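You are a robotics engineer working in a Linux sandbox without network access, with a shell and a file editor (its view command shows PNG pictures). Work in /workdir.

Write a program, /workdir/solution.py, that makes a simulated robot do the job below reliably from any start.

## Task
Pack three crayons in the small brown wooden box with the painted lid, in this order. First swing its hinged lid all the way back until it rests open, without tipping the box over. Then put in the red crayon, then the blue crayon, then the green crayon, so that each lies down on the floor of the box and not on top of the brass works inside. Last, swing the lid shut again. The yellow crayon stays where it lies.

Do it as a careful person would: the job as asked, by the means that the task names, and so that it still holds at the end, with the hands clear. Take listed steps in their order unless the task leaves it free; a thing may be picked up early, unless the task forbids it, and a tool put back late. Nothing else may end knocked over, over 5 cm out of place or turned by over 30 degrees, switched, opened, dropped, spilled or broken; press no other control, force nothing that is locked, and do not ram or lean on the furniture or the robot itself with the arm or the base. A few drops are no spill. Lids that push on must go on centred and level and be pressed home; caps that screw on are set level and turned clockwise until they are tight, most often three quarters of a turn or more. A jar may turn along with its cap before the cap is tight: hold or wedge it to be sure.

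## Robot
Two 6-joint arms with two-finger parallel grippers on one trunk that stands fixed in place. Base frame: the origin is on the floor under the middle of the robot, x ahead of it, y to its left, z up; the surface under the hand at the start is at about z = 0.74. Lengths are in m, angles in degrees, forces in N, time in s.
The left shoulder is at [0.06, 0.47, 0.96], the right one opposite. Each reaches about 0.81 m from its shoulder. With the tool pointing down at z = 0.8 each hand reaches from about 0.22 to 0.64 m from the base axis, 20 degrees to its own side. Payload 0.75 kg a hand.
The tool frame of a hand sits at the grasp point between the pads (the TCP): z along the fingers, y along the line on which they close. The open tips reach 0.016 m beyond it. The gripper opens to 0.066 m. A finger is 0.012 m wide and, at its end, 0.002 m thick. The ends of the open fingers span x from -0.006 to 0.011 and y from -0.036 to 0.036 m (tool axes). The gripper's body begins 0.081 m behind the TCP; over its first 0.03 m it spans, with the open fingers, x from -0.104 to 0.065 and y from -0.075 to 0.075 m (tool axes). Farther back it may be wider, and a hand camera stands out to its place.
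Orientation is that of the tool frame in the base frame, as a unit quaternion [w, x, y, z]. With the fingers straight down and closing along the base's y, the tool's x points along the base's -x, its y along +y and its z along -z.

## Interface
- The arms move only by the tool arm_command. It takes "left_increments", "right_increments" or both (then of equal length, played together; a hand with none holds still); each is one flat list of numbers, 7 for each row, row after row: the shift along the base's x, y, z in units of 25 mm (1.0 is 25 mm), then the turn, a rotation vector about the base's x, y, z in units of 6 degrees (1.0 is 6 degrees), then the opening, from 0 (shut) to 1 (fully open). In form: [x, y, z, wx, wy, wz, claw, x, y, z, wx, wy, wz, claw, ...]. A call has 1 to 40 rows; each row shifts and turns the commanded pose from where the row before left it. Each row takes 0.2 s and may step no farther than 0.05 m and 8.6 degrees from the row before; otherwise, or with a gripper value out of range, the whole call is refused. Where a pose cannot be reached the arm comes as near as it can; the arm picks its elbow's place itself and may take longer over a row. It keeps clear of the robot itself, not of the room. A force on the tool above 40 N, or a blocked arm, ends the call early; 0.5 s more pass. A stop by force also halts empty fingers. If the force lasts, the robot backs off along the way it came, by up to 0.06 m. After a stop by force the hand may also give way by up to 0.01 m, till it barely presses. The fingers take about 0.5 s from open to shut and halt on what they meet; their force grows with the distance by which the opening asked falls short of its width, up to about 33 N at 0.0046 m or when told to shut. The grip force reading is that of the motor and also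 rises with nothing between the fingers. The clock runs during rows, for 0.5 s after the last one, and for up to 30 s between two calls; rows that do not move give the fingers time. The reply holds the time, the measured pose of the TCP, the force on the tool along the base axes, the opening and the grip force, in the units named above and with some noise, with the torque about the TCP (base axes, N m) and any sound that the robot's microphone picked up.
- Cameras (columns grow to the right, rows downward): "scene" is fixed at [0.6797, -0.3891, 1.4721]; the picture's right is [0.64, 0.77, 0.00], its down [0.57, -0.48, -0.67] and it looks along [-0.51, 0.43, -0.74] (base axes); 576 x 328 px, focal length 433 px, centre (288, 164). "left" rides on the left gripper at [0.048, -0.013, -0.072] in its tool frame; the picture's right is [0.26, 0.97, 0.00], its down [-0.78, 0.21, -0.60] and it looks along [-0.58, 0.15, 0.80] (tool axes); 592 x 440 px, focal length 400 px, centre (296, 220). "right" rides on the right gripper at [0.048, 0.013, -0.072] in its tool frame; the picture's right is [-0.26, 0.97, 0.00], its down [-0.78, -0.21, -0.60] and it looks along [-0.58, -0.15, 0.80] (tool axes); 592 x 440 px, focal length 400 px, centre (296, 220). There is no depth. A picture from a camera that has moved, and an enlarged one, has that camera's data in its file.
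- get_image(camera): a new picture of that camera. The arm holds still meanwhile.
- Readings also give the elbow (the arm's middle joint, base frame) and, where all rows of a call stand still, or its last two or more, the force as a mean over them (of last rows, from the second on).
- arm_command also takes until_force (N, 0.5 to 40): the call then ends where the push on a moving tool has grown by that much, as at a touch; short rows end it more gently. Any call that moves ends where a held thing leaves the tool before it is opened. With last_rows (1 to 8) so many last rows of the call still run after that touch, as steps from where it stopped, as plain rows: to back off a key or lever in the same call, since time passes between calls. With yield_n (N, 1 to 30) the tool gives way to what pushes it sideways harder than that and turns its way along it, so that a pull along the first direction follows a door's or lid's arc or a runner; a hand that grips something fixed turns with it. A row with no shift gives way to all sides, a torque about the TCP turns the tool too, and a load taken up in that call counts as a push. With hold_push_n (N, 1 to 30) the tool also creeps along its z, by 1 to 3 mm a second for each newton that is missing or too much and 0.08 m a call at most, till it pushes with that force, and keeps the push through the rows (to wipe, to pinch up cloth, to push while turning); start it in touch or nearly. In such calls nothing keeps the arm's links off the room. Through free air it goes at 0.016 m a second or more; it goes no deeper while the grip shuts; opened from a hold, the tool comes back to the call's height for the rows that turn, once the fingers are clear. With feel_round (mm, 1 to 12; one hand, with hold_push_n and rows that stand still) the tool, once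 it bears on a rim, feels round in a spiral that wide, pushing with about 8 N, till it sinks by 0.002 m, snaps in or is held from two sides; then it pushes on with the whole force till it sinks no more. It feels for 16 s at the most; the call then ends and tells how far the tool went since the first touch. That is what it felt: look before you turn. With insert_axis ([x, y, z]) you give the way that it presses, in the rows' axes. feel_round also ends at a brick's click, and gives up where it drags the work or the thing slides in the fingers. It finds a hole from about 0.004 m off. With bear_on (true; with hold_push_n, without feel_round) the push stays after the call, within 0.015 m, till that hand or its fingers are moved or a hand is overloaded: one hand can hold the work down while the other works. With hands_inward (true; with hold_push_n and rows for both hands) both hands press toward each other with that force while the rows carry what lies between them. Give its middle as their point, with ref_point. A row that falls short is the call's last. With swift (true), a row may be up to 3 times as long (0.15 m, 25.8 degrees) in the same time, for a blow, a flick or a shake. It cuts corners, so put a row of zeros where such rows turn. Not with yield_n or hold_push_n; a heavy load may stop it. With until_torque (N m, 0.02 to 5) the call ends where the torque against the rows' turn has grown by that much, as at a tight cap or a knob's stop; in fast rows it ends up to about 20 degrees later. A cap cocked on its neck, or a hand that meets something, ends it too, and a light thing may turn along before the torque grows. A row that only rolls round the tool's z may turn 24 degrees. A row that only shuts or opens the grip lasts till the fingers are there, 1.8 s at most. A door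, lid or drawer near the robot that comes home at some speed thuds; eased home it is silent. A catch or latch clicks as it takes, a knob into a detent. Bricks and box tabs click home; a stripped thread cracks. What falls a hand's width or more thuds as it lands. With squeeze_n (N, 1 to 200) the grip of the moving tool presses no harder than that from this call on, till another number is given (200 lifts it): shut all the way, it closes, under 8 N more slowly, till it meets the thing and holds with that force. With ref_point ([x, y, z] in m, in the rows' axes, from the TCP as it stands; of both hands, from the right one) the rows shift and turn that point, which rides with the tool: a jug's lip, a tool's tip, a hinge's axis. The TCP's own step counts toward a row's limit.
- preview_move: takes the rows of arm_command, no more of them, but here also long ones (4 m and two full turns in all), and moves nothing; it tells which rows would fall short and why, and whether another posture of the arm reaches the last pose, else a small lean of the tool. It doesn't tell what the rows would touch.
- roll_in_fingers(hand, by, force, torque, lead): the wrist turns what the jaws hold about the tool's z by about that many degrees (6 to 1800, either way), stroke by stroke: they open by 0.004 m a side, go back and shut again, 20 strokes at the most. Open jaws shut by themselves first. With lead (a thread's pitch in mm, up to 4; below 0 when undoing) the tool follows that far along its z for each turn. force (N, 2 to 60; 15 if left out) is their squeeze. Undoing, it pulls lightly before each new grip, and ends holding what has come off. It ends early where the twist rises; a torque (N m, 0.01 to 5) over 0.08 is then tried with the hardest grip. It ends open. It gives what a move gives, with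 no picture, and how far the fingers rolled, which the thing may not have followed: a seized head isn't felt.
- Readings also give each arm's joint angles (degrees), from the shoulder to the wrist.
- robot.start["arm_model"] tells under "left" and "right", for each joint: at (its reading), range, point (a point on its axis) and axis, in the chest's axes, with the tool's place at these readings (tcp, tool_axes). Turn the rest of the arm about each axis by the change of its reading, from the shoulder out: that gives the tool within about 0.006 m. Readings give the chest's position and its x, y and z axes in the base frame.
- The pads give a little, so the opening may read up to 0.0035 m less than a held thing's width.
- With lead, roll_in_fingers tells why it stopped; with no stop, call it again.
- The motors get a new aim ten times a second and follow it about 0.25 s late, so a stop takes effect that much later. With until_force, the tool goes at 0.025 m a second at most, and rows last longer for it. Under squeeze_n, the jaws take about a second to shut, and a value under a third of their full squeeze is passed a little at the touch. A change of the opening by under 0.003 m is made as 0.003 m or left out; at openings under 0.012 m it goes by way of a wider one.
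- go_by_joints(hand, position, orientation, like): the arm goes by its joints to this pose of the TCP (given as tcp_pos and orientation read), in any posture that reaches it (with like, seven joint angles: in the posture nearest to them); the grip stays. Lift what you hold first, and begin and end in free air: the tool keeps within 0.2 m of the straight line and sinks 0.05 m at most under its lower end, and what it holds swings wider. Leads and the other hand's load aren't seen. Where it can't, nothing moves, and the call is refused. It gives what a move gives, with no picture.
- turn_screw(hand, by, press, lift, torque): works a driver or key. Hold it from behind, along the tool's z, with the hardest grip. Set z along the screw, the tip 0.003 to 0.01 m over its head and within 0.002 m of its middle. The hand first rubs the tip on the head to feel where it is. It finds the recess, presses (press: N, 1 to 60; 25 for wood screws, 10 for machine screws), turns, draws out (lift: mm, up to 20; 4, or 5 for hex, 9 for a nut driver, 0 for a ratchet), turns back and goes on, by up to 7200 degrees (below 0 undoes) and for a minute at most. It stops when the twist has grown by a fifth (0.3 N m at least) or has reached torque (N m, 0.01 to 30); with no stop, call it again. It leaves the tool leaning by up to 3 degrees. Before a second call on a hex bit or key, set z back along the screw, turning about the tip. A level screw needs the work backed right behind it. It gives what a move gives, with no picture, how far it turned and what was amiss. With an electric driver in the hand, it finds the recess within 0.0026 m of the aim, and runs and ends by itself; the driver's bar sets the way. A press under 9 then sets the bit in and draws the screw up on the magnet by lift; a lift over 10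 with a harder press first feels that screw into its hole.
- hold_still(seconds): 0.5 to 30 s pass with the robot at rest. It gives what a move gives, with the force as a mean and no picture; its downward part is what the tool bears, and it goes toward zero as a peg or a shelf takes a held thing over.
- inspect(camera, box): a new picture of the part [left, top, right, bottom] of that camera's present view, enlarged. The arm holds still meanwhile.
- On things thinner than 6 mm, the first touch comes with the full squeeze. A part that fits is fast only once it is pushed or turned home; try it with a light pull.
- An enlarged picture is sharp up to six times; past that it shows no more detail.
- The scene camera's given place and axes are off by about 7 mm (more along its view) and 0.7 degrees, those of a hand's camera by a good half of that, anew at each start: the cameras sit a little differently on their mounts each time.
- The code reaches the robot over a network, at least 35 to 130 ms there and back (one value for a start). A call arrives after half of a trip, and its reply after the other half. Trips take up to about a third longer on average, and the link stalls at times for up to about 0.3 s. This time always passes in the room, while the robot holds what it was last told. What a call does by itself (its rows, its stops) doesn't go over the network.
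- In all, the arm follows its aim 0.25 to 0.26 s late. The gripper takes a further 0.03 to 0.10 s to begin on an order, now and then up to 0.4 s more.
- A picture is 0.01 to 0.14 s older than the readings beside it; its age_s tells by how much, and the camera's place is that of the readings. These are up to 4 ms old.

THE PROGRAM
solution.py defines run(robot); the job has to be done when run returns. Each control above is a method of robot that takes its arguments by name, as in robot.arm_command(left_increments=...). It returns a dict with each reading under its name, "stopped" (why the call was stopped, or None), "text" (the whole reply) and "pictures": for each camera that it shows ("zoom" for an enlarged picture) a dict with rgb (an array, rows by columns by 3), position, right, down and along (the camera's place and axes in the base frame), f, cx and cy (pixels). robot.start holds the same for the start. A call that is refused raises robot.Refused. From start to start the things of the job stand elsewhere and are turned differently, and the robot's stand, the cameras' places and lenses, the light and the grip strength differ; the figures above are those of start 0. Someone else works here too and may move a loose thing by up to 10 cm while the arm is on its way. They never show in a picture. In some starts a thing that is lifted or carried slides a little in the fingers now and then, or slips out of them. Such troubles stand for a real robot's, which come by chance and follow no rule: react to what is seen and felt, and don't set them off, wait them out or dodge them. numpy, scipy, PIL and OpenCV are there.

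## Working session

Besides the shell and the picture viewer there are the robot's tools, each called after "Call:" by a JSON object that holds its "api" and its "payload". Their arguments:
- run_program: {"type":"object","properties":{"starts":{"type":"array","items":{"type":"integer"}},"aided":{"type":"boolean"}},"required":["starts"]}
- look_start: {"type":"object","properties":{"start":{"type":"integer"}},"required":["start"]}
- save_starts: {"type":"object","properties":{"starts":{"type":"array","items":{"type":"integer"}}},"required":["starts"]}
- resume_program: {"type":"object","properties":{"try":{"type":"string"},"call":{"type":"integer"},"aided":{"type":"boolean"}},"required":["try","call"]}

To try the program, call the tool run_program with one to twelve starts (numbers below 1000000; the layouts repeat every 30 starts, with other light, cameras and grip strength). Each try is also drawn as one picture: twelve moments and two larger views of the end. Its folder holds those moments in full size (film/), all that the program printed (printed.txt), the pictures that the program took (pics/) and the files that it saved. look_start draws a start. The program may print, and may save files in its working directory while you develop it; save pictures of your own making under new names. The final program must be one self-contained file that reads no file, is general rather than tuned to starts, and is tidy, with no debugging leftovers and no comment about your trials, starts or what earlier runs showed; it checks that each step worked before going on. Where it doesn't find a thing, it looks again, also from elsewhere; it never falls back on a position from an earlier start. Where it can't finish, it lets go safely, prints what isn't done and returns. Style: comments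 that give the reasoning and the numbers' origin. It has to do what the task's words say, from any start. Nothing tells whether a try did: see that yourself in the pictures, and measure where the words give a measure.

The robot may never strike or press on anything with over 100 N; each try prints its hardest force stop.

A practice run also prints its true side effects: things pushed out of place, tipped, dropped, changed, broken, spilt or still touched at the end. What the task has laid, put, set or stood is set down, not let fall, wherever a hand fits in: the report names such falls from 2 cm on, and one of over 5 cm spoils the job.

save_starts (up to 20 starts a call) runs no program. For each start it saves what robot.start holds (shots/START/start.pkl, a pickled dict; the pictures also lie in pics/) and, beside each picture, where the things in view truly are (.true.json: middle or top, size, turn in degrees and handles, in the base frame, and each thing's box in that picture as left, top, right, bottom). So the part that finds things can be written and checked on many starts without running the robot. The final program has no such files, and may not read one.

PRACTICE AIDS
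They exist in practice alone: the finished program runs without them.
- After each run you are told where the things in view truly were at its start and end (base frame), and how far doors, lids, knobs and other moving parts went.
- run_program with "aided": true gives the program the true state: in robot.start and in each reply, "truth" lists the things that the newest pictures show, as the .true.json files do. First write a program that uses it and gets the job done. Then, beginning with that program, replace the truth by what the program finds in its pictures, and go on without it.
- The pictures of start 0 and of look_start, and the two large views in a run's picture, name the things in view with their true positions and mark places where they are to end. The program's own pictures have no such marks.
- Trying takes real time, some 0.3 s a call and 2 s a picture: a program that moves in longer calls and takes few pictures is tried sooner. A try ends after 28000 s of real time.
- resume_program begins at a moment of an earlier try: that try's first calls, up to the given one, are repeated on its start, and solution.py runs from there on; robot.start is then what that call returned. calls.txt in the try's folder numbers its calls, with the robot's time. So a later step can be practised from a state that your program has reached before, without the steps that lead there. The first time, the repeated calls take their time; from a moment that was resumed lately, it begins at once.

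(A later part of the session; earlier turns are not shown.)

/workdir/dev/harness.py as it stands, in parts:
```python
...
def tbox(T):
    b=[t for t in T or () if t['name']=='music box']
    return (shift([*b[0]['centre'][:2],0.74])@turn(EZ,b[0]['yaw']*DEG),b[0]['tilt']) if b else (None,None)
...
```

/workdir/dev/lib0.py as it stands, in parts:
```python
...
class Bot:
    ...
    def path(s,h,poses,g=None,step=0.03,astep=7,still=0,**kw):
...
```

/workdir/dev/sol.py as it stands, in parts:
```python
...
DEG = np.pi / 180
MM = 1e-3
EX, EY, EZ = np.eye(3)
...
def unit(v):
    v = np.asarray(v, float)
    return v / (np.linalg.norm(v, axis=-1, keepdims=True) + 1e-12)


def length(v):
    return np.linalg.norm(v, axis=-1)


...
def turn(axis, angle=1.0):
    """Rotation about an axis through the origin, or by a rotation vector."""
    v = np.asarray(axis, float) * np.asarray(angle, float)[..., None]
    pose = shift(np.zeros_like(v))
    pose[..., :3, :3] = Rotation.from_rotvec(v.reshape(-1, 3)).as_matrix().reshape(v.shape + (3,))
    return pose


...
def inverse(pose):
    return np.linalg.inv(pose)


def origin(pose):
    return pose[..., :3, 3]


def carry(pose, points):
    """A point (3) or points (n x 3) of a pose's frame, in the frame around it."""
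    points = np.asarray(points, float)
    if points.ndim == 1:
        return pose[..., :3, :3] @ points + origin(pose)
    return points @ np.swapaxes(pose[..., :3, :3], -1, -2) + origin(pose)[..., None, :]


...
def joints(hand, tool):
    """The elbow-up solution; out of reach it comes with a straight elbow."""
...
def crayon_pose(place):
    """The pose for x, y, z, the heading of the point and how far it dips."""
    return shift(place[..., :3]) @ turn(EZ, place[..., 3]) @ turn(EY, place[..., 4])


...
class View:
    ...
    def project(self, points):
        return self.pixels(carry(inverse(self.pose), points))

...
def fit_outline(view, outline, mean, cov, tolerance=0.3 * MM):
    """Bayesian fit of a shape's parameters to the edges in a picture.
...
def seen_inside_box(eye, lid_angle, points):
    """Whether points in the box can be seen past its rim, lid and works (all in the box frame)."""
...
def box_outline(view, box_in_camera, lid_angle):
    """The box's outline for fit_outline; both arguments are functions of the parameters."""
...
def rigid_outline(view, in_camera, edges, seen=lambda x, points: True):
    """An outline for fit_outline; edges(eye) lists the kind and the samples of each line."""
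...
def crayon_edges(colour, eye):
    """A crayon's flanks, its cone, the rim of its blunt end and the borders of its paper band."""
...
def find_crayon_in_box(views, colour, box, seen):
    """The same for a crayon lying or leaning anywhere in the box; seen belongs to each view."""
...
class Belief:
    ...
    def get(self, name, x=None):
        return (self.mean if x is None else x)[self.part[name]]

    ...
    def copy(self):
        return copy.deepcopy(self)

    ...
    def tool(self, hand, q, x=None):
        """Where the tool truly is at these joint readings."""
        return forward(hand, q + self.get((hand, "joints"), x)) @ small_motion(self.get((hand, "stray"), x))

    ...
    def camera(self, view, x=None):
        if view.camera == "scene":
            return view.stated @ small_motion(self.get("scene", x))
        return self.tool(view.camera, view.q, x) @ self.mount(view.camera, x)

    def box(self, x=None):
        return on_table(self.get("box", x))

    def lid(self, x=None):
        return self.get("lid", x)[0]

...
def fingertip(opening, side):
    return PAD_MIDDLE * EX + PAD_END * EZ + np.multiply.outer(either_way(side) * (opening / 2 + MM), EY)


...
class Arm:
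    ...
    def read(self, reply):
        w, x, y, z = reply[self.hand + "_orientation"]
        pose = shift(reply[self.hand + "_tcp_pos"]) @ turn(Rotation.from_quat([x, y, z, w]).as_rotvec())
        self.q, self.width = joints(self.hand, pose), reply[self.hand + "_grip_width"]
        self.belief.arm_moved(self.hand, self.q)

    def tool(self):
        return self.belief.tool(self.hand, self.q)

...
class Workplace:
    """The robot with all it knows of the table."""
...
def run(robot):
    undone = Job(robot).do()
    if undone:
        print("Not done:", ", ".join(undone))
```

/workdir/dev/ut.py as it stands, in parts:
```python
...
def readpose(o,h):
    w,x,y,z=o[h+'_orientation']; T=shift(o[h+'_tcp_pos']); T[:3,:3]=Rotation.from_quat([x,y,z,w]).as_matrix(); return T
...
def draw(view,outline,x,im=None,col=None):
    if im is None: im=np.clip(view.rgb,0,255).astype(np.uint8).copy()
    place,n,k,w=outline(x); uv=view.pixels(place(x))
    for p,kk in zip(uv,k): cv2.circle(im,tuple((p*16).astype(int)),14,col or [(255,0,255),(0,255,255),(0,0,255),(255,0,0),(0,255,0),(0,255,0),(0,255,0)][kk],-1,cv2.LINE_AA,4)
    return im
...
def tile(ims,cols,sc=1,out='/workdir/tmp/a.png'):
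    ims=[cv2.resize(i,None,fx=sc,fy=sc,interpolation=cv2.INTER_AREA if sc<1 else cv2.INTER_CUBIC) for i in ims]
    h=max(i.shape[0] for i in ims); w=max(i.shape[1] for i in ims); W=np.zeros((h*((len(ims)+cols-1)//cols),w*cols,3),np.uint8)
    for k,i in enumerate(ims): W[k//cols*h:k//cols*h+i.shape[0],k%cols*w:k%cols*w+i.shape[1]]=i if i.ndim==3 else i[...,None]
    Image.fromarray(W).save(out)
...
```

```bash
cd /workdir; cat src/p2*.py; cat dev/replay.py; python - <<'E'
import pickle
L=pickle.load(open('runs/023_start2/log.pkl','rb'))
for i in (89,111): print(L[i][2]['text'][:900]); print(len(L[i][1]['left_increments'])/7, L[i-1][2]['left_joint angles'])
L=pickle.load(open('runs/023_start4/log.pkl','rb'))
for i in (319,): print(L[i][2]['text'][:900]); print(L[i-1][2]['right_joint angles'])
E
```

```text
# ---------------------------------------------------------------------------
# Pictures, and fitting the outlines of known shapes to them
# ---------------------------------------------------------------------------

class View:
    """A picture with its lens. `pose` is the best guess of the camera's true pose."""

    def __init__(self, picture, camera, q=None):
        self.camera, self.q, self.shades = camera, q, {}
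        self.rgb = cv2.GaussianBlur(np.asarray(picture["rgb"], np.float32), (0, 0), 0.8)
        self.size = np.array(self.rgb.shape[1::-1])
        self.f = picture["f"]
        self.centre = np.array([picture["cx"], picture["cy"]]) - 0.5
        self.stated = shift(picture["position"])
        axes = np.stack([picture[k] for k in ("right", "down", "along")], axis=1)
        self.stated[:3, :3] = Rotation.from_matrix(axes).as_matrix()
        self.pose = self.stated
        self.hidden = np.zeros(self.rgb.shape[:2], np.uint8)

    def pixels(self, local):
        return local[..., :2] / np.maximum(local[..., 2:], 0.005) * self.f + self.centre

    def project(self, points):
        return self.pixels(carry(inverse(self.pose), points))

    def rays(self, uv):
        xy = (np.asarray(uv, float) - self.centre) / self.f
        return unit(np.concatenate([xy, np.ones_like(xy[..., :1])], -1) @ self.pose[:3, :3].T)

    def at_height(self, uv, z):
        rays, eye = self.rays(uv), origin(self.pose)
        return eye + rays * (z - eye[2]) / np.minimum(rays[..., 2:], -1e-3)

    def hide(self, local, margin):
        """Mark the convex hull of these points (camera frame) as covered by the robot."""
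        hull = cv2.convexHull(np.clip(self.pixels(local), -5000, 5000).astype(np.int32))
        cv2.fillConvexPoly(self.hidden, hull, 1)
        cv2.polylines(self.hidden, [hull], True, 1, 2 * margin)

    def shows(self, uv, border=3):
        inside = ((uv >= border) & (uv <= self.size - 1 - border)).all(-1)
        col, row = np.moveaxis(np.clip(uv, 0, self.size - 1).astype(int), -1, 0)
        return inside & (self.hidden[row, col] == 0)


def sample(image, uv):
    flat = np.clip(uv, -1e4, 1e4).reshape(1, -1, 2).astype(np.float32)
    parts = [cv2.remap(image, part, None, cv2.INTER_LINEAR, borderMode=cv2.BORDER_REPLICATE)
             for part in np.array_split(flat, 1 + flat.shape[1] // 32000, axis=1)]
    return np.hstack(parts).reshape(uv.shape[:-1] + image.shape[2:])


FINGER_EDGE, WALL_EDGE, LID_EDGE, BRASS_EDGE, STEEL_EDGE, BAND_EDGE = range(6)
WAX_EDGE = {"red": 6, "green": 7, "blue": 8}


def edge_strength(view, uv, normals, kinds, offsets):
    """How well each place along each outward normal looks like that kind of edge."""
    spots = uv[:, None] + normals[:, None] * offsets[:, None]
    inner = sample(view.rgb, spots - 1.25 * normals[:, None])
    outer = sample(view.rgb, spots + 1.25 * normals[:, None])
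    # Scaled so that a step counts about the same in shade as in full light.
    step = (outer - inner) / np.sqrt((inner + outer).mean(-1, keepdims=True) + 20)
    red, green, blue = np.moveaxis(step, -1, 0)
    # A shadow keeps the ratio of green to red, so this step ignores it.
    yellower = 2.5 * (green - red * (inner + outer + 10)[..., 1] / (inner + outer + 15)[..., 0])
    purer = 12 * (inner / (inner.sum(-1, keepdims=True) + 15) - outer / (outer.sum(-1, keepdims=True) + 15))
    strength = np.choose(kinds[:, None], [
        np.maximum(red, green),                    # fingers are darker than all else
        yellower,
        np.maximum(green, 1.3 * (green - blue)),   # the lacquer is dark, or in glare less yellow
        -yellower,
        -0.5 * blue,
        -0.3 * (red + green + blue),
        *np.moveaxis(purer, -1, 0)])
    return np.maximum(strength, 0), view.shows(spots)


def fit_outline(view, outline, mean, cov, tolerance=0.3 * MM):
    """Bayesian fit of a shape's parameters to the edges in a picture.

    outline(x) samples the visible edges and returns place (the samples' places in
    the camera frame as a function of the parameters), their outward normals in the
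    picture, their kinds and their weights. The result is the new mean and covariance,
    the share of samples that met an edge, and the number of those.
    """
    rng = np.random.default_rng(0)
    values, vectors = np.linalg.eigh(cov)
    root = vectors * np.sqrt(np.maximum(values, 0))
    identity = np.eye(len(mean))

    def linearise(z):
        place, normals, kinds, weights = outline(mean + root @ z)
        local = place(mean + root @ z)
        uv = view.pixels(local)
        slope = np.stack([((view.pixels(place(mean + root @ (z + 1e-3 * e))) - uv) * normals).sum(1)
                          for e in identity], axis=1) / 1e-3
        noise = 0.3 ** 2 + (tolerance * view.f / local[:, 2]) ** 2
        return uv, normals, kinds, slope, weights / noise

    def search(z, spread):
        """Particle search, from blurred edges to sharp ones; gives a few distinct optima."""
        uv, normals, kinds, slope, _ = linearise(z)
        if len(uv) < 12:
            return []
        sigma = spread * np.median(length(slope))
        reach = int(np.clip(4 * sigma, 6, 110))
        strength, _ = edge_strength(view, uv, normals, kinds, np.arange(-reach, reach + 1.0))
        strength = strength / (strength + 0.7)
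        basis = np.linalg.svd(slope, full_matrices=False)[2][:7]
        crowd = spread * 1.2 * rng.normal(size=(3000, len(basis))) @ basis
        blur = max(sigma / 3, 1.0)
        while True:
            bell = np.exp(-0.5 * (np.arange(-int(3 * blur), int(3 * blur) + 1) / blur) ** 2)
            wide = np.exp(ndimage.grey_dilation(np.log(strength + 0.02), structure=np.log(bell)[None]))
            index = np.clip(np.rint(crowd @ slope.T).astype(int) + reach, 0, 2 * reach)
            score = wide[np.arange(len(uv)), index].mean(1) - 0.002 * ((z + crowd) ** 2).sum(1)
            crowd = crowd[np.argsort(-score)[:60]]
            if blur <= 1.0:
                break
            blur = max(blur * 0.6, 1.0)
            seen = slope @ basis.T
            leeway = np.linalg.inv(seen.T @ seen / len(uv) / (0.6 * blur) ** 2
                                   + np.eye(len(basis)) / (0.5 * spread) ** 2)
            steps = rng.normal(size=(1440, len(basis))) @ np.linalg.cholesky(leeway).T @ basis
            crowd = np.vstack([crowd, np.repeat(crowd, 24, axis=0) + steps])
        return [z + crowd[0]]

    def polish(z):
        """Robust Gauss-Newton steps onto the nearest strong edges."""
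        for width in (2.5, 1.5, 1.0, 1.0):
            uv, normals, kinds, slope, weights = linearise(z)
            if len(uv) < 12:
                return mean, cov, 0.0, 0
            offsets = np.arange(-3 * width, 3 * width + 0.1, 0.2)
            strength, shown = edge_strength(view, uv, normals, kinds, offsets)
            peak = (strength == ndimage.maximum_filter1d(strength, 9, axis=1)) & shown
            peak[:, [0, -1]] = False
            merit = strength * peak * np.exp(-0.5 * (offsets / (1.5 * width)) ** 2)
            miss, found = offsets[merit.argmax(1)], merit.max(1) > 0.35
            step = np.zeros_like(z)
            for _ in range(4):
                w = weights * found / (1 + ((miss - slope @ step) / width) ** 2) ** 2
                information = identity + slope.T @ (slope * w[:, None])
                step = np.linalg.solve(information, slope.T @ (w * miss) - z)
            z = z + step
        met = found & (np.abs(miss - slope @ step) < 1.5)
        return mean + root @ z, root @ np.linalg.inv(information) @ root.T, met.mean(), met.sum()

    starts = search(np.zeros(len(mean)), 1.0)
    # A large first step slides the samples along their edges, so search once more from there.
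    starts += [z for first in list(starts) for z in search(first, 0.5)]
    return max((polish(z) for z in starts), key=lambda fit: fit[2], default=(mean, cov, 0.0, 0))


def outward_normals(view, local, along, outward):
    """Picture normals of edges that run `along` and face `outward` (camera frame)."""
    uv = view.pixels(local)
    tangent = unit(view.pixels(local + 1e-4 * along) - uv)
    normals = np.stack([tangent[:, 1], -tangent[:, 0]], axis=1)
    facing = ((view.pixels(local + 1e-4 * outward) - uv) * normals).sum(1)
    return normals * np.where(facing < 0, -1, 1)[:, None]


def rod_side(a, b, radius, eye, towards, spacing):
    """Samples on that silhouette line of a rod which lies on the side `towards`."""
    count = max(3, int(length(b - a) / spacing))
    side = unit(np.cross(b - a, a - eye))
    side *= 1 if side @ towards > 0 else -1
    points = a + np.outer((np.arange(count) + 0.5) / count, b - a) + radius * side
    return np.hstack([points, np.tile([*unit(b - a), *side], (count, 1))])


def cuboid_silhouette(cuboid, radius, eye, spacing):
    """Silhouette lines of a cuboid with rounded edges: rows of point, direction, outward."""
    core = grown(cuboid, -radius)
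    lines = []
    for axis, i, j in itertools.product(range(3), (0, 1), (0, 1)):
        u, v = (axis + 1) % 3, (axis + 2) % 3
        ends = core.copy()
        ends[:, u], ends[:, v] = core[i, u], core[j, v]
        out_u, out_v = 2 * i - 1, 2 * j - 1
        if ((eye[u] - cuboid[i, u]) * out_u > 0) != ((eye[v] - cuboid[j, v]) * out_v > 0):
            towards = np.eye(3)[u] * out_u + np.eye(3)[v] * out_v
            lines.append(rod_side(*ends, radius, eye, towards, spacing))
    return lines


def blocked_by(cuboid, eye, points, beyond=1.0):
    """Whether the sight lines to these points (or so much farther) pass through a cuboid."""
    low, high = ((corner - eye) / (points - eye + 1e-12) for corner in cuboid)
    enter, leave = np.minimum(low, high).max(-1), np.maximum(low, high).min(-1)
    return (enter < leave) & (enter < beyond) & (leave > 0)


def seen_inside_box(eye, lid_angle, points):
    """Whether points in the box can be seen past its rim, lid and works (all in the box frame)."""
    sight, to_lid = eye - points, inverse(lid_pose(lid_angle))
    at_rim = points + sight * (HOLLOW[1, 2] - points[..., 2:]) / sight[..., 2:]
    part = ((BARREL_AXIS - points) * sight)[..., 1:].sum(-1) / (sight[..., 1:] ** 2).sum(-1)
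    at_barrel = points + sight * np.maximum(part, 0)[..., None] - BARREL_AXIS
    return (((np.abs(at_rim[..., :2]) < HOLLOW[1, :2] + MM).all(-1) | (points[..., 2] > HOLLOW[1, 2]))
            & ((length(at_barrel[..., 1:]) > BARREL_RADIUS) | (np.abs(at_barrel[..., 0]) > BARREL_HALF))
            & ~blocked_by(WORKS, eye, points)
            & ~blocked_by(LID, carry(to_lid, eye), carry(to_lid, points))
            & ~blocked_by(TAB, carry(to_lid, eye), carry(to_lid, points)))


def box_outline(view, box_in_camera, lid_angle):
    """The box's outline for fit_outline; both arguments are functions of the parameters."""

    def outline(x):
        pose, lid = box_in_camera(x), lid_pose(lid_angle(x))
        eye = origin(inverse(pose))
        lid_eye = carry(inverse(lid), eye)
        parts = [
            (WALL_EDGE, False, cuboid_silhouette(BODY, ROUNDING["body"], eye, 4 * MM)),
            (LID_EDGE, True, cuboid_silhouette(LID, ROUNDING["lid"], lid_eye, 4 * MM)),
            (BRASS_EDGE, True, cuboid_silhouette(TAB, ROUNDING["tab"], lid_eye, 2 * MM)),
            # The comb's rear edge is broken up by its teeth.
            (STEEL_EDGE, False, [line for line in cuboid_silhouette(COMB, 0, eye, 2.5 * MM)
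                                 if line[:, 1].min() < COMB[1, 1] - MM and abs(line[0, 5]) < 0.5])]
        # Errors along one line are alike, so a line counts as three samples at most.
        rows = np.vstack([np.hstack([line, np.tile([kind, on_lid, min(0.25, 3 / len(line))],
                                                   (len(line), 1))])
                          for kind, on_lid, lines in parts for line in lines])
        kinds, on_lid = rows[:, 9].astype(int), rows[:, 10:11] > 0
        points, along, outward = (np.where(on_lid, moved, own) for own, moved in (
            (rows[:, :3], carry(lid, rows[:, :3])),
            (rows[:, 3:6], rows[:, 3:6] @ lid[:3, :3].T), (rows[:, 6:9], rows[:, 6:9] @ lid[:3, :3].T)))

        # Wood in front of wood shows no edge, so such samples need a clear view beyond as well.
        beside = points + 2.1 * MM * outward
        beside_lid = carry(inverse(lid), beside)
        wood = (kinds == WALL_EDGE) | (kinds == LID_EDGE)
        depth = np.where(wood, 9.0, 0.995)
        clear = ~(blocked_by(BODY, eye, beside, depth) | blocked_by(LID, lid_eye, beside_lid, depth)
                  | blocked_by(TAB, lid_eye, beside_lid, depth))
        works = ~wood & ~on_lid[:, 0]
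        keep = np.where(works, seen_inside_box(eye, lid_angle(x), beside), clear)
        local = carry(pose, points)
        keep &= view.shows(view.pixels(local), 5) & (local[:, 2] > 0.03)
        own, moves = rows[keep, :3], on_lid[keep]

        def place(y):
            return carry(box_in_camera(y), np.where(moves, carry(lid_pose(lid_angle(y)), own), own))

        normals = outward_normals(view, local[keep], along[keep] @ pose[:3, :3].T,
                                  outward[keep] @ pose[:3, :3].T)
        return place, normals, kinds[keep], rows[keep, 11]

    return outline


def rigid_outline(view, in_camera, edges, seen=lambda x, points: True):
    """An outline for fit_outline; edges(eye) lists the kind and the samples of each line."""

    def outline(x):
        pose = in_camera(x)
        rows = np.vstack([np.hstack([line, np.tile([kind, min(0.5, 3 / len(line))], (len(line), 1))])
                          for kind, line in edges(origin(inverse(pose)))])
        local = carry(pose, rows[:, :3])
        keep = view.shows(view.pixels(local), 4) & (local[:, 2] > 0.03) & seen(x, rows[:, :3])
        rows = rows[keep]
        normals = outward_normals(view, local[keep], rows[:, 3:6] @ pose[:3, :3].T,
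                                  rows[:, 6:9] @ pose[:3, :3].T)
        return lambda y: carry(in_camera(y), rows[:, :3]), normals, rows[:, 9].astype(int), rows[:, 10]

    return outline


def finger_edges(eye):
    """The three edges of each fully open finger that its camera sees against the room."""
    lines = np.array([[(8.4, 2.86, 14), (15.14, 17.05, -19), (0, 1000, 0)],
                      [(6.5, 0, 16), (-0.3, 0, 16), (0, 0, 1000)],
                      [(-2.5, 0.2, 14), (-15.92, 3.84, -24), (0, -1000, 0)]]) * MM
    for (a, b, outward), side in itertools.product(lines, (-1, 1)):
        a, b = ((end + FULL_OPENING / 2 * EY) * [1, side, 1] for end in (a, b))
        yield FINGER_EDGE, rod_side(a, b, 0, eye, outward * [1, side, 1], length(b - a) / 14.5)


def crayon_edges(colour, eye):
    """A crayon's flanks, its cone, the rim of its blunt end and the borders of its paper band."""
    facing, wax = unit(eye * [0, 1, 1]), WAX_EDGE[colour]
    across = np.cross(EX, facing)
    for side in (across, -across):
        for a, b in ((-CRAYON_HALF + 2 * MM, BAND[0] - 2 * MM), (BAND[1] + 3 * MM, CONE_START - 2 * MM)):
            yield wax, rod_side(a * EX, b * EX, CRAYON_RADIUS, eye, side, 2 * MM)
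        yield wax, rod_side(34 * MM * EX + 4 * MM * side, 44 * MM * EX + 1.2 * MM * side,
                            0, eye, side, 2 * MM)
    arc = unit(facing + np.outer(np.linspace(-0.7, 0.7, 7), across))
    rim = -1 if eye[0] < -CRAYON_HALF else 1
    for kind, x, way, half in ((BAND_EDGE, BAND[0], -1, 1), (BAND_EDGE, BAND[1], 1, 1),
                               (wax, -CRAYON_HALF, -1, 0.9 * rim)):
        yield kind, np.hstack([x * EX + half * CRAYON_RADIUS * arc, np.cross(EX, arc),
                               np.tile(way * EX, (len(arc), 1))])
"""replay.py run [cols scale idx...]: rerun sol on a log; overlay the fits at these calls"""
from ut import *
import glob,harness,os
d=glob.glob(f'/workdir/runs/{sys.argv[1]}')[0]; L=pickle.load(open(d+'/log.pkl','rb'))
want=set()
for a in sys.argv[4:]:
    lo,hi=(a.split('-')*2)[:2]; want|=set(range(int(lo),int(hi)+1))
class End(BaseException): pass
class Play:
    class Refused(Exception): pass
    def __init__(s): s.start=L[0][2]; s.i=0; s.last=L[0][2]
    def __getattr__(s,n):
        def call(**k):
            pic=n in('get_image','inspect')
            if s.i+1>=len(L) or (want and s.i>max(want)+1): raise End
            if not pic and L[s.i+1][0] in('get_image','inspect'): return s.last
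            while True:
                s.i+=1
                if s.i>=len(L): raise End
                if not pic: s.last=L[s.i][2]; return s.last
                if L[s.i][0]==n and L[s.i][1]['camera']==k['camera']: return L[s.i][2]
                if L[s.i][0] in('get_image','inspect'): print('DIVERGED at',s.i); raise End
                for a in J[0].arms.values(): a.read(L[s.i][2])
        return call
P=Play(); ims={}; J=[]
wi=sol.Workplace.__init__
def w2(s,r): J.append(s); wi(s,r)
sol.Workplace.__init__=w2
vi=sol.View.__init__
def v2(s,*a,**k): vi(s,*a,**k); s.idx=P.i
sol.View.__init__=v2
ff=sol.fit_outline
def f2(view,outline,mean,cov,*a,**k):
    r=ff(view,outline,mean,cov,*a,**k)
    if view.idx in want:
        kinds=outline(r[0])[2]; key=(view.idx,view.camera,'f' if len(kinds) and kinds.max()==0 else 'c' if len(kinds) and kinds.max()>4 else 'b')
        if key[2]!='f' and (key not in ims or r[2]>ims[key][0]+.12):
            im=((np.clip(view.rgb,0,255)/255)**.7*255).astype(np.uint8); im[cv2.morphologyEx(view.hidden,cv2.MORPH_GRADIENT,np.ones((2,2),np.uint8))>0]=(90,90,255)
            draw(view,outline,mean,im,(255,0,255)); draw(view,outline,r[0],im,(0,255,0)); ims[key]=(r[2],label(im,f'{key} {r[2]:.2f}'))
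    return r
sol.fit_outline=f2
os.chdir('/workdir/tmp')
try: harness.run(P)
except End: pass
if ims: tile([i for _,i in ims.values()],int(sys.argv[2]),float(sys.argv[3]))
time: 231.7
left_tcp_pos: [0.4561, -0.0182, 0.9759]
left_orientation: [-0.122, 0.788, -0.509, 0.324]
left_contact_force: [-7.9, 15.0, -0.1]
left_moment: [0.08, 0.21, 0.21]
left_grip_width: 0.0094
left_gripper_force: 33.0
left_joint angles: [59.7, 38.8, 0.0, 56.7, -33.8, 59.2, -175.0]
left_elbow: [0.1779, 0.2681, 1.156]
left hand out of reach, approached as far as the arm can: row 38 (row 38: joint 6 at its end (1 is at the shoulder); short by 0.004 m and 4.0 degrees)
right_tcp_pos: [0.294, -0.4175, 1.0925]
right_orientation: [-0.01, -0.014, 1.0, 0.009]
right_contact_force: [3.0, 0.5, 0.0]
right_moment: [0.01, -0.04, 0.05]
right_grip_width: 0.066
right_gripper_force: 0.0
right_joint angles: [11.6, -21.7, 0.0, 105.6, 1.2, 96.9, 10.1]
right_elbow: [0.006, -0.4811, 1.2611]
left joints allow a turn about the tool's z of: [0.0, -350.0]
chest position: [0.0002, -0.0, 0.9599]
chest axes: [[1.0, 
40.0 [58.0, 23.8, 0.0, 111.4, -4.3, 45.4, 72.7]
time: 292.7
left_tcp_pos: [0.4512, -0.0231, 0.9779]
left_orientation: [-0.12, 0.787, -0.51, 0.325]
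left_contact_force: [-13.2, 23.0, -4.7]
left_moment: [-0.33, -0.03, -0.16]
left_grip_width: 0.0094
left_gripper_force: 32.7
left_joint angles: [60.3, 39.1, 0.0, 55.8, -33.8, 59.9, -174.9]
left_elbow: [0.177, 0.265, 1.1549]
left hand out of reach, approached as far as the arm can: row 37 (row 37: joint 6 at its end (1 is at the shoulder); short by 0.005 m and 4.0 degrees)
right_tcp_pos: [0.2934, -0.4179, 1.0939]
right_orientation: [-0.007, -0.014, 1.0, 0.009]
right_contact_force: [1.2, -0.3, -0.1]
right_moment: [0.0, 0.02, 0.02]
right_grip_width: 0.066
right_gripper_force: 0.0
right_joint angles: [11.7, -21.9, 0.0, 105.6, 1.2, 97.0, 10.1]
right_elbow: [0.004, -0.4809, 1.2611]
left joints allow a turn about the tool's z of: [0.0, -350.0]
chest position: [0.0002, -0.0, 0.9599]
chest axes: [[1.
39.0 [57.9, 24.4, 0.0, 110.9, -4.1, 45.8, 73.5]
time: 901.2
left_tcp_pos: [0.2933, 0.4186, 1.0914]
left_orientation: [-0.011, 0.006, 1.0, -0.014]
left_contact_force: [-0.4, 0.0, -0.2]
left_moment: [-0.01, 0.01, 0.03]
left_grip_width: 0.0659
left_gripper_force: 0.1
left_joint angles: [10.9, -21.8, 0.0, 106.0, 1.8, 96.8, 10.4]
left_elbow: [0.0049, 0.481, 1.261]
right_tcp_pos: [0.4345, 0.1069, 1.0183]
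right_orientation: [-0.105, 0.672, 0.666, 0.307]
right_contact_force: [-6.1, -6.1, 0.7]
right_moment: [0.32, -0.14, -0.01]
right_grip_width: 0.0278
right_gripper_force: 0.0
right_joint angles: [55.6, 56.7, 0.0, 13.6, 5.1, 72.1, 146.2]
right_elbow: [0.2199, -0.2361, 1.0751]
right hand out of reach, approached as far as the arm can: row 1 (row 1: the arm is stretched; short by 0.01 m and 2.0 degrees)
right joints allow a turn about the tool's z of: [20.0, -320.0]
chest position: [-0.0002, -0.0, 0.9599]
chest axes: [[1.0, 0.0, 0.0], [0.0, 1.0,
[55.7, 45.5, 0.0, 43.5, 6.1, 52.3, 144.8]
```

```bash
cd /workdir/dev; cat ut.py; cat > mk_inbox.py <<'E'
import sys
src=open('/workdir/dev/replay.py').read().split("os.chdir")[0]
exec(src)
DATA=[]
tb=sol.Workplace.track_box
def tb2(s,view,*a,**k):
    r=tb(s,view,*a,**k); view.in_box=inverse(s.belief.box())@s.belief.camera(view); view.tracked=r; return r
sol.Workplace.track_box=tb2
fc=sol.find_crayon_in_box
def fc2(views,colour,box,seen):
    DATA.append(dict(run=os.path.basename(d),colour=colour,lid=J[0].belief.lid(),views=[copy.copy(v) for v in views],truth=[L[v.idx][2].get('truth') for v in views]))
    for v in DATA[-1]['views']: v.shades={}; v.rgb=v.rgb.astype(np.float16)
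    return fc(views,colour,box,seen)
sol.find_crayon_in_box=fc2
os.makedirs('/workdir/tmp/'+os.path.basename(d),exist_ok=True); os.chdir('/workdir/tmp/'+os.path.basename(d))
try: harness.run(P)
except End: pass
pickle.dump(DATA,open(d+'/inbox.pkl','wb')); print(len(DATA))
E
export OMP_NUM_THREADS=1; (python mk_inbox.py 022_start0; python mk_inbox.py 023_start1; python mk_inbox.py 023_start5) & (python mk_inbox.py 023_start2; python mk_inbox.py 023_start4) ; wait; rm -rf ../tmp/02*_start*; df -h /workdir | tail -1; du -sh ../runs
```

```text
import sys; sys.path.insert(0,'/workdir/dev')
import sol
from sol import *
import pickle,json,time
from PIL import Image
np.set_printoptions(suppress=True,linewidth=220,precision=4)
def readpose(o,h):
    w,x,y,z=o[h+'_orientation']; T=shift(o[h+'_tcp_pos']); T[:3,:3]=Rotation.from_quat([x,y,z,w]).as_matrix(); return T
def things(s): return json.load(open(f'/workdir/shots/{s}/pics/000_scene.true.json'))['things']
def truebox(T):
    b=[t for t in T if t['name']=='music box'][0]
    return shift([*b['centre'][:2],0.74])@turn(EZ,b['yaw']*DEG)
def draw(view,outline,x,im=None,col=None):
    if im is None: im=np.clip(view.rgb,0,255).astype(np.uint8).copy()
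    place,n,k,w=outline(x); uv=view.pixels(place(x))
    for p,kk in zip(uv,k): cv2.circle(im,tuple((p*16).astype(int)),14,col or [(255,0,255),(0,255,255),(0,0,255),(255,0,0),(0,255,0),(0,255,0),(0,255,0)][kk],-1,cv2.LINE_AA,4)
    return im
def label(im,t): cv2.putText(im,t,(3,14),0,0.5,(0,0,0),3,cv2.LINE_AA); cv2.putText(im,t,(3,14),0,0.5,(255,255,0),1,cv2.LINE_AA); return im
def tile(ims,cols,sc=1,out='/workdir/tmp/a.png'):
    ims=[cv2.resize(i,None,fx=sc,fy=sc,interpolation=cv2.INTER_AREA if sc<1 else cv2.INTER_CUBIC) for i in ims]
    h=max(i.shape[0] for i in ims); w=max(i.shape[1] for i in ims); W=np.zeros((h*((len(ims)+cols-1)//cols),w*cols,3),np.uint8)
    for k,i in enumerate(ims): W[k//cols*h:k//cols*h+i.shape[0],k%cols*w:k%cols*w+i.shape[1]]=i if i.ndim==3 else i[...,None]
    Image.fromarray(W).save(out)
def start(s): return pickle.load(open(f'/workdir/shots/{s}/start.pkl','rb'))
def truth(s):
    s%=30; T=things(s)
    C=[shift(t['centre'])@turn(EZ,(t['yaw']+90)*DEG) for t in T if t['name']=='wax crayon']
    if s==3: C.append(shift([.445,.445,.745])@turn(EZ,45*DEG)@shift([-.078-.222,-.715+.635,0])@turn(EZ,np.pi))
    return dict(zip(('red','blue','green','yellow'),C),box=truebox(T),machine=C[3]@turn(EZ,np.pi)@shift([.222,-.635,-.005]))
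calls 182 cpu 87
4
Setback: a pose was out of reach
Setback: a pose was out of reach
Setback: a pose was out of reach
calls 248 cpu 133
7
Setback: no hand can bring the red crayon into the box
calls 198 cpu 111
5
Setback: a pose was out of reach
Setback: stopped in row 1 (right hand): the force on the tool passed its limit at 40 N (the readings are from after the
Setback: stopped in row 4 (right hand): the force on the tool passed its limit at 40 N (the readings are from after the
Setback: stopped in row 19 (right hand): the force on the tool passed its limit at 40 N (the readings are from after th
Setback: a pose was out of reach
Not done: pack the green crayon, shut the lid
calls 351 cpu 142
12
calls 190 cpu 93
4
/dev/vda        252G  3.1G   79G   4% /
1.4G	../runs
```

```bash
cd /workdir/dev; cat > t_inbox.py <<'E'
from ut import *
import glob,harness
def tpose(D,near):
    best=None
    for T in D['truth']:
        B,_=harness.tbox(T)
        if B is None: continue
        for t in T:
            if t['name']=='wax crayon':
                c=carry(inverse(B),t['centre'])
                if best is None or length(c-near)<length(best[0]-near): best=(c,t)
    return best
def fit(views,colour,place,lid,spread,rounds=2):
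    for r in range(rounds):
        mean,cov=place,np.diag(np.square(spread)); sh=[]
        for v in (views if r%2==0 else views[::-1]):
            ol=rigid_outline(v,lambda x:inverse(v.pose)@crayon_pose(x),lambda eye:crayon_edges(colour,eye),lambda x,p:seen_inside_box(origin(v.pose),lid,carry(crayon_pose(x),p)))
            m,c,share,n=fit_outline(v,ol,mean,cov,0.4*MM); sh.append(share)
            if share>.4 and n>=10: mean,cov=m,c
        place=mean
    return mean,cov,sh
ims=[]
for f in sorted(glob.glob(f'/workdir/runs/{sys.argv[1]}/inbox.pkl')):
    for D in pickle.load(open(f,'rb')):
        V=D['views']; lid=D['lid']; c=D['colour']
        for v in V: v.pose=v.in_box; v.rgb=v.rgb.astype(np.float32)
        p,s=find_crayon_in_box(V,c,np.eye(4),[lambda P,v=v:seen_inside_box(origin(v.pose),lid,P) for v in V])
        if s<.25: continue
        m,cov,sh=fit(V,c,p,lid,[4*MM,4*MM,8*MM,3*DEG,10*DEG]); t=tpose(D,m[:3])
        dirs=[unit(origin(v.pose)-m[:3]) for v in V]
        print(D['run'][-6:],c[0],'true',(t[0]/MM).round(),t[1]['tilt'],'search',((p[:3]-t[0])/MM).round(),'fit',((m[:3]-t[0])/MM).round(1),round(m[4]/DEG),'sd',round(cov[2,2]**.5/MM,1),np.round(sh,1),(dirs[0][:2]).round(2),(dirs[1][:2]).round(2))
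        for v in V:
            ol=rigid_outline(v,lambda x:inverse(v.pose)@crayon_pose(x),lambda eye:crayon_edges(c,eye),lambda x,p:seen_inside_box(origin(v.pose),lid,carry(crayon_pose(x),p)))
            im=((np.clip(v.rgb,0,255)/255)**.7*255).astype(np.uint8); draw(v,ol,m,im,(0,255,255)); draw(v,box_outline(v,lambda x:inverse(v.pose),lambda x:lid),m,im,(255,0,255))
            u=np.clip(v.project(np.array([0,0,.04])).astype(int),[170,170],[422,270]); ims.append(im[u[1]-170:u[1]+170,u[0]-170:u[0]+170])
if len(sys.argv)>2: tile([ims[i] for i in eval(sys.argv[2])],4,1)
E
OMP_NUM_THREADS=1 python t_inbox.py '02*' 'range(2,10)'
```

```text
start0 r true [-1. 42. 25.] 0 search [-3.  0.  4.] fit [-0.3 -7.2  0.3] -5 sd 1.6 [0.9 0.8] [ 0.   -0.31] [-0.41 -0.22]
start0 b true [ -2. -41.  25.] 0 search [-3. -0.  3.] fit [-0.1  0.1 -1.5] 3 sd 1.1 [1.  0.6] [-0.13  0.13] [-0.42 -0.01]
start0 g true [-67.  -0.  42.] 23 search [  0.   0. -11.] fit [ 0.6 -0.3 -0.5] 23 sd 0.6 [1.  0.8] [-0.07 -0.05] [ 0.25 -0.09]
start0 g true [-67.  -1.  25.] 0 search [-1.  2.  4.] fit [ 0.6 -0.6 -2.8] 4 sd 0.9 [1.  0.9] [ 0.01 -0.04] [ 0.13 -0.29]
start1 r true [  5. -42.  25.] 0 search [2. 2. 7.] fit [0.1 0.8 5.1] -1 sd 1.2 [0.9 1. ] [0.18 0.05] [0.01 0.15]
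start1 r true [  5. -42.  25.] 0 search [0. 2. 4.] fit [-0.1  0.3  0.7] 2 sd 1.2 [1.  0.9] [0.04 0.16] [0.31 0.06]
start1 b true [ 1. 42. 25.] 0 search [ 1. -1.  2.] fit [ 1.3 -0.3  3.2] 0 sd 0.6 [0.8 0.9] [ 0.31 -0.04] [ 0.01 -0.27]
start1 g true [67. -3. 42.] 22 search [ -1.   0. -11.] fit [-0.7 -0.3 -0.1] 23 sd 0.5 [1. 1.] [ 0.01 -0.01] [-0.26 -0.21]
start1 g true [66. -2. 25.] 0 search [2. 3. 6.] fit [-0.1 -0.4 -0. ] 3 sd 1.1 [1.  0.9] [-0.05 -0.06] [-0.13 -0.29]
start2 r true [  9. -42.  25.] 0 search [ 2. -1.  4.] fit [0.4 0.3 2.4] -1 sd 0.7 [0.9 0.7] [-0.08  0.07] [0.22 0.29]
start2 b true [ 0. 42. 25.] 0 search [ 1. -2.  2.] fit [ 0.6 -0.8 -0.3] 4 sd 0.7 [0.7 0.9] [ 0.02 -0.23] [-0.27  0.03]
start2 g true [67. -2. 42.] 22 search [ 1.  1. -4.] fit [-1.6 -3.2  5.3] 29 sd 0.8 [0.9 0.7] [-0.08  0.04] [-0.23 -0.31]
start2 g true [66. -2. 25.] 0 search [1. 1. 3.] fit [-0.3 -0.5  2. ] 0 sd 0.4 [1. 1.] [-0.04  0.04] [-0.38 -0.14]
start4 r true [ 4. 41. 25.] 0 search [ 1. -2.  1.] fit [ 0.1 -0.3 -1. ] 4 sd 1.3 [1.  0.9] [-0.1  -0.11] [-0.38  0.  ]
start4 b true [ -5. -41.  25.] 0 search [1. 2. 8.] fit [0.8 0.  5.7] -3 sd 0.9 [1. 1.] [-0.    0.04] [0.25 0.09]
start4 g true [-67.  -4.  42.] 22 search [-1.  3. -9.] fit [1.5 0.5 1.4] 24 sd 0.7 [1.  0.9] [-0.   -0.11] [ 0.34 -0.24]
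start4 g true [-65.  -2.  42.] 33 search [-0.  3. -9.] fit [ 0.2 -0.3  0.6] 21 sd 0.6 [1.  0.8] [ 0.19 -0.18] [-0.08 -0.04]
start4 g true [-65.  -3.  43.] 27 search [-2.  1. -2.] fit [1.3 0.2 1.2] 24 sd 0.6 [0.9 0.9] [ 0.04 -0.13] [ 0.32 -0.28]
start4 g true [-65.  -2.  43.] 26 search [-1.  3. -5.] fit [ 1.7 -1.1  3.2] 24 sd 0.8 [0.9 0.8] [ 0.08 -0.18] [ 0.34 -0.24]
start4 g true [-65.  -2.  43.] 28 search [ -1.   2. -10.] fit [ 1.7 -0.6  1.7] 23 sd 0.6 [0.9 0.8] [ 0.01 -0.1 ] [ 0.37 -0.24]
start4 g true [-64.  -2.  42.] 31 search [-3.  0. -7.] fit [-0.4  0.1  0.8] 21 sd 0.6 [1.  0.8] [ 0.19 -0.19] [-0.09  0.01]
start4 g true [-66.  -2.  42.] 21 search [-2.  2. -3.] fit [ 1.1 -0.6  1.9] 23 sd 0.7 [1.  0.9] [ 0.09 -0.04] [ 0.34 -0.21]
start4 g true [-65.  -1.  43.] 28 search [ 1. -2. -7.] fit [ 0.7 -0.8 -0.4] 20 sd 0.5 [1.  0.9] [ 0.04 -0.11] [ 0.37 -0.22]
start4 g true [-65.  -2.  43.] 31 search [-0. -1. -8.] fit [ 1.1 -1.1  1.3] 22 sd 0.6 [1.  0.9] [ 0.11 -0.17] [ 0.43 -0.2 ]
start5 r true [  9. -42.  25.] 0 search [ 1. -1.  6.] fit [1.  0.7 3.9] 2 sd 0.7 [1. 1.] [0.15 0.09] [0.08 0.35]
start5 b true [ 1. 40. 25.] 0 search [-2. -0.  4.] fit [ 0.2 -0.2  4.2] -3 sd 0.8 [0.9 0.9] [ 0.15 -0.17] [-0.24 -0.26]
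start5 g true [-67.  -3.  42.] 22 search [-0.  1. -7.] fit [ 1.7 -0.   1. ] 21 sd 0.4 [0.9 0.9] [ 0.03 -0.07] [0.49 0.08]
start5 g true [-67.  -1.  25.] 0 search [ 2. -1.  2.] fit [ 0.7 -1.6  1.8] -1 sd 0.7 [1.  0.8] [ 0.03 -0.02] [ 0.24 -0.21]
```

View /workdir/tmp/a.png

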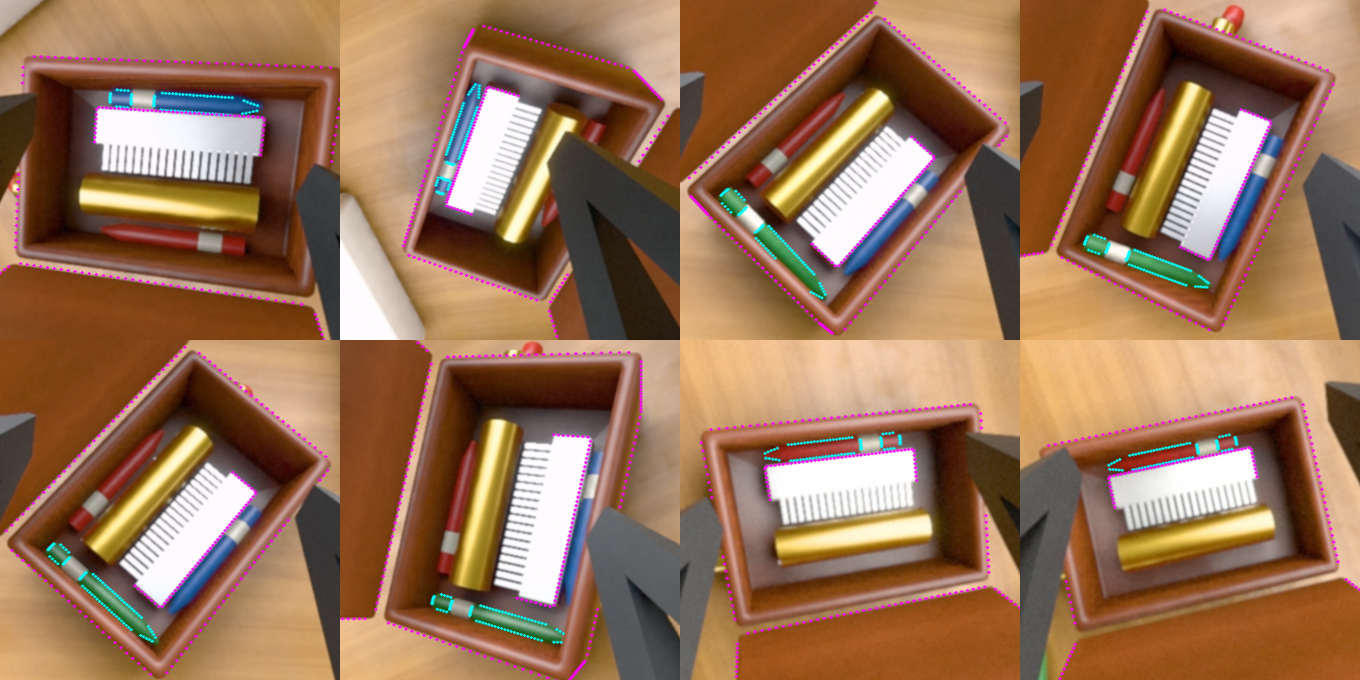

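```bash
cd /workdir/dev; cat > /tmp/t.py <<'E'
from ut import *
import harness
d='/workdir/runs/023_start4'; L=pickle.load(open(d+'/log.pkl','rb')); S=pickle.load(open(d+'/states.pkl','rb')); print(list(S))
for a,b,k in ((181,189,191),(202,209,209),(218,227,227)):
  k=min(S,key=lambda j:abs(j-k)); B=S[k]['belief']; 
  for i in range(a,b+1):
    n,kw,o=L[i]
    if n!='arm_command': continue
    q=joints('right',readpose(o,'right')); T=inverse(B.box())@B.tool('right',q)
    tips=[carry(T,fingertip(.028,s))/MM for s in(-1,1)]
    print(i,len(kw['right_increments'])//7,max(tips,key=lambda t:t[0]).round(1),(q/DEG).round(1),(B.box()[:3,:3].T@o['right_contact_force']).round(0))
  print()
E
PYTHONPATH=. python /tmp/t.py
```

```text
Traceback (most recent call last):
  File "/tmp/t.py", line 1, in <module>
    from ut import *
  File "/workdir/dev/ut.py", line 2, in <module>
    import sol
  File "/workdir/dev/sol.py", line 5, in <module>
    import cv2
ModuleNotFoundError: No module named 'cv2'
```

```bash
cd /workdir/dev; cp /tmp/t.py t0.py; python t0.py
```

```text
[7, 28, 42, 57, 69, 74, 88, 100, 105, 121, 131, 155, 170, 191, 209, 227, 247, 264, 281, 299, 317, 320]
182 7 [-67.1   0.6  56.9] [ 58.1  57.3  49.5  12.1  44.3 -31.8] [ -7. -13.   4.]
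183 4 [-66.    3.1  58.7] [ 58.2  57.3  49.5  12.   43.5 -31.7] [-0. -3.  0.]
184 3 [-65.2   4.2  59.3] [ 58.1  57.3  49.5  12.1  43.1 -31.9] [-2. -4.  1.]
185 9 [-63.9   6.   50.9] [ 58.1  58.5  49.   12.2  42.1 -32. ] [-13. -23.   8.]
186 15 [-62.1   6.1  48.8] [ 58.   59.1  48.   12.1  42.8 -31.9] [-11. -19.  20.]
187 40 [-61.5   6.6  47.8] [ 58.   59.4  47.6  12.1  42.9 -32.2] [-4. -7. 21.]
188 40 [-59.    5.4  46. ] [ 57.7  59.6  47.7  12.1  42.6 -32.2] [ -6. -13.  21.]
189 40 [-58.1   2.9  40.3] [ 57.6  60.1  47.5  11.8  42.9 -32. ] [1. 2. 1.]

202 7 [-66.5   3.4  61.1] [ 58.4  57.3  48.9  11.6  44.2 -30.8] [3. 3. 5.]
203 4 [-65.7   3.4  59.4] [ 58.5  57.4  49.2  11.2  43.6 -30.8] [ 1. -1. -3.]
204 3 [-65.2   4.4  60.5] [ 58.5  57.3  49.2  11.2  43.3 -30.8] [ -6. -11.  -2.]
205 10 [-62.8   5.5  50.2] [ 58.4  58.6  48.8  11.1  42.1 -30.8] [-13. -24.   8.]
206 15 [-60.8  -2.4  28.3] [ 58.   60.4  48.8  11.1  42.3 -31.3] [ 5.  6. 16.]
207 40 [-60.5   3.4  27.4] [ 58.1  60.7  49.1  11.6  39.9 -32.3] [ 2.  1. 26.]
208 40 [-60.4   3.7  27.4] [ 58.1  60.7  49.   11.7  40.  -32.5] [-2. -5. 27.]
209 12 [-63.8   5.2  96.1] [ 58.3  54.9  46.9  10.7  47.9 -30.2] [ 3.  7. -8.]

218 7 [-67.7   3.3  93.1] [ 59.2  55.7  45.5   9.8  49.4 -27.3] [-3. -4.  4.]
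220 6 [-65.2   4.5  60.3] [ 59.2  58.2  47.4   9.8  44.2 -27.4] [ 5. 10.  3.]
221 10 [-64.9   6.3  52.3] [ 59.2  59.   47.4  10.4  42.8 -27.9] [-5. -8.  6.]
222 15 [-62.9   4.3  48.5] [ 59.1  59.6  46.7   9.4  43.7 -27.5] [ -8. -22.  21.]
223 40 [-59.7   4.2  46.4] [ 58.9  60.2  46.1   9.3  43.7 -27.4] [ -4. -12.  21.]
224 40 [-60.1  -1.1  27.2] [ 58.8  61.7  46.3   9.2  43.4 -27.7] [ 3.  2. 14.]
225 40 [-60.1   3.3  26.5] [ 58.9  61.8  46.8   9.5  41.4 -28.3] [ 2.  3. 25.]
226 40 [-60.2   3.7  26.5] [ 58.9  61.9  46.7   9.6  41.4 -28.6] [-2. -8. 25.]
227 12 [-65.9   5.   96.9] [ 59.4  55.6  45.2   8.7  49.1 -26.4] [ 4.  7. -8.]
```

```bash
cd /workdir/dev; cat > t0.py <<'E'
from ut import *
d='/workdir/runs/'+sys.argv[1]; h=sys.argv[2]; L=pickle.load(open(d+'/log.pkl','rb')); A=None; W=eval(sys.argv[3])
for i,(n,kw,o) in enumerate(L):
    if n=='go_by_joints' and kw['hand']==h: A=readpose({h+'_tcp_pos':kw['position'],h+'_orientation':kw['orientation']},h)
    elif n=='arm_command' and h+'_increments' in kw:
        for r in np.reshape(kw[h+'_increments'],(-1,7)):
            p=origin(A)+r[:3]*.025; A=turn(r[3:6]*6*DEG)@A; A[:3,3]=p
    else: continue
    q=joints(h,readpose(o,h)); 
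    if i in W:
        F=np.array(o[h+'_contact_force']); print(i,n[:3],((joints(h,A)-q)/DEG).round(2),(q/DEG).round(1),(turn(EZ,-q[0])[:3,:3]@F).round(0),o['stopped'] and o['text'].split('stopped')[-1][:400])
E
python t0.py 023_start4 right '[*range(179,192),*range(203,210)]';python t0.py 022_start0 left '[*range(149,162)]'
```

```text
180 arm [ 0.15 -0.25 -0.46 -0.1  -0.32  0.19] [ 58.1  54.1  48.5  12.3  47.9 -31.9] [ 7. -0.  6.] None
182 arm [ 0.12 -0.48 -0.36  0.04 -0.68  0.31] [ 58.1  57.3  49.5  12.1  44.3 -31.8] [-15.  -0.   4.] None
183 arm [ 0.1  -1.75 -0.3   0.08 -0.68 -0.12] [ 58.2  57.3  49.5  12.   43.5 -31.7] [-3. -1.  0.] None
184 arm [ 0.15 -1.84 -0.3  -0.12 -0.61  0.23] [ 58.1  57.3  49.5  12.1  43.1 -31.9] [-4. -0.  1.] None
185 arm [ 0.02 -0.2  -0.06  0.33 -0.48 -0.1 ] [ 58.1  58.5  49.   12.2  42.1 -32. ] [-26.   1.   8.] None
186 arm [0.15 2.26 1.29 0.09 0.16 0.25] [ 58.   59.1  48.   12.1  42.8 -31.9] [-22.   1.  20.] None
187 arm [ 0.19  2.15  1.72  0.06 -0.18  0.42] [ 58.   59.4  47.6  12.1  42.9 -32.2] [-8.  1. 21.] None
188 arm [ 0.4   2.1   1.65  0.13 -0.    0.45] [ 57.7  59.6  47.7  12.1  42.6 -32.2] [-14.  -1.  21.] None
189 arm [ 0.52  1.77  1.8   0.43 -0.47  0.22] [ 57.6  60.1  47.5  11.8  42.9 -32. ] [3. 0. 1.]  in row 1 (right hand): the force on the tool passed its limit at 40 N (the readings are from after the stop); the commanded pose is now the measured one
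190 arm [ 0.31 -0.74  4.06  0.78 -1.39 -0.23] [ 57.3  51.2  55.3  12.2  41.3 -32.8] [31. -0. -4.] None
191 go_ [ 0.   -1.65 -0.67  0.12  0.39  0.  ] [ 57.3  51.1  55.7  12.1  40.9 -32.8] [ 9. -1. -1.] None
203 arm [ 0.07 -1.84 -0.25  0.25 -0.55 -0.06] [ 58.5  57.4  49.2  11.2  43.6 -30.8] [-0. -1. -3.] None
204 arm [ 0.15 -1.74 -0.55 -0.06 -0.46  0.07] [ 58.5  57.3  49.2  11.2  43.3 -30.8] [-12.   0.  -2.] None
205 arm [ 0.08 -0.05 -0.35  0.3  -0.25 -0.  ] [ 58.4  58.6  48.8  11.1  42.1 -30.8] [-27.   1.   8.] None
206 arm [0.52 1.34 0.26 0.26 0.57 0.71] [ 58.   60.4  48.8  11.1  42.3 -31.3] [ 8. -2. 16.] None
207 arm [0.33 3.19 0.03 0.21 0.77 1.06] [ 58.1  60.7  49.1  11.6  39.9 -32.3] [ 2. -1. 26.] None
208 arm [0.34 3.2  0.17 0.17 0.6  1.23] [ 58.1  60.7  49.   11.7  40.  -32.5] [-5. -1. 27.] None
209 arm [ 0.22 -3.29 -0.26 -0.19 -0.17  0.69] [ 58.3  54.9  46.9  10.7  47.9 -30.2] [ 8. -0. -8.] None
150 arm [-0.14 -0.09 -0.5  -0.23  0.08  0.02] [-54.8  44.6  69.9  15.2  69.5  52.7] [2. 1. 6.] None
151 arm [ 0.04  0.2  -0.07  0.07 -0.34 -0.07] [-54.5  45.6  70.2  14.9  67.8  52.2] [-1. -1.  9.] None
152 arm [-0.04  2.45  0.11 -1.13  0.24  0.44] [-54.6  45.6  70.5  15.3  67.6  52. ] [-15.   1.  22.] None
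153 arm [ 0.09  2.23  0.31 -1.24  0.12  0.45] [-54.8  46.   70.3  15.4  67.5  51.9] [-4.  1. 22.] None
154 arm [ 0.08  2.25  0.32 -1.23  0.07  0.59] [-54.8  46.3  70.4  15.5  67.2  51.7] [-5. -0. 23.] None
155 arm [ 0.04  2.28  0.3  -1.24  0.07  0.55] [-54.7  46.5  70.5  15.5  66.9  51.6] [-4.  1. 24.] None
156 arm [ 0.01  2.43  0.07 -1.26  0.25  0.73] [-54.7  46.6  70.7  15.5  66.5  51.4] [ 1.  0. 23.] None
157 arm [ 0.01  2.45  0.03 -1.25  0.26  0.83] [-54.7  46.7  70.8  15.6  66.2  51.2] [-2.  1. 24.] None
158 arm [-0.01  2.01  0.06 -1.17  0.44  0.75] [-54.7  47.4  70.8  15.5  65.8  51.2] [ 1.  2. 20.] None
159 arm [-0.02  2.61  0.11 -1.1   0.04  0.69] [-54.7  47.4  70.9  15.5  65.5  51.1] [ 1.  1. 26.] None
160 arm [-0.02 -2.51 -0.87 -0.07  0.27  0.56] [-54.7  41.5  68.5  14.5  73.4  53.8] [ 1.  1. -8.] None
161 arm [-0.11 -2.28 -0.08  0.69 -0.22 -0.06] [-62.7  27.4  86.2  53.7  53.4 102.7] [19. -0. -3.] None
```

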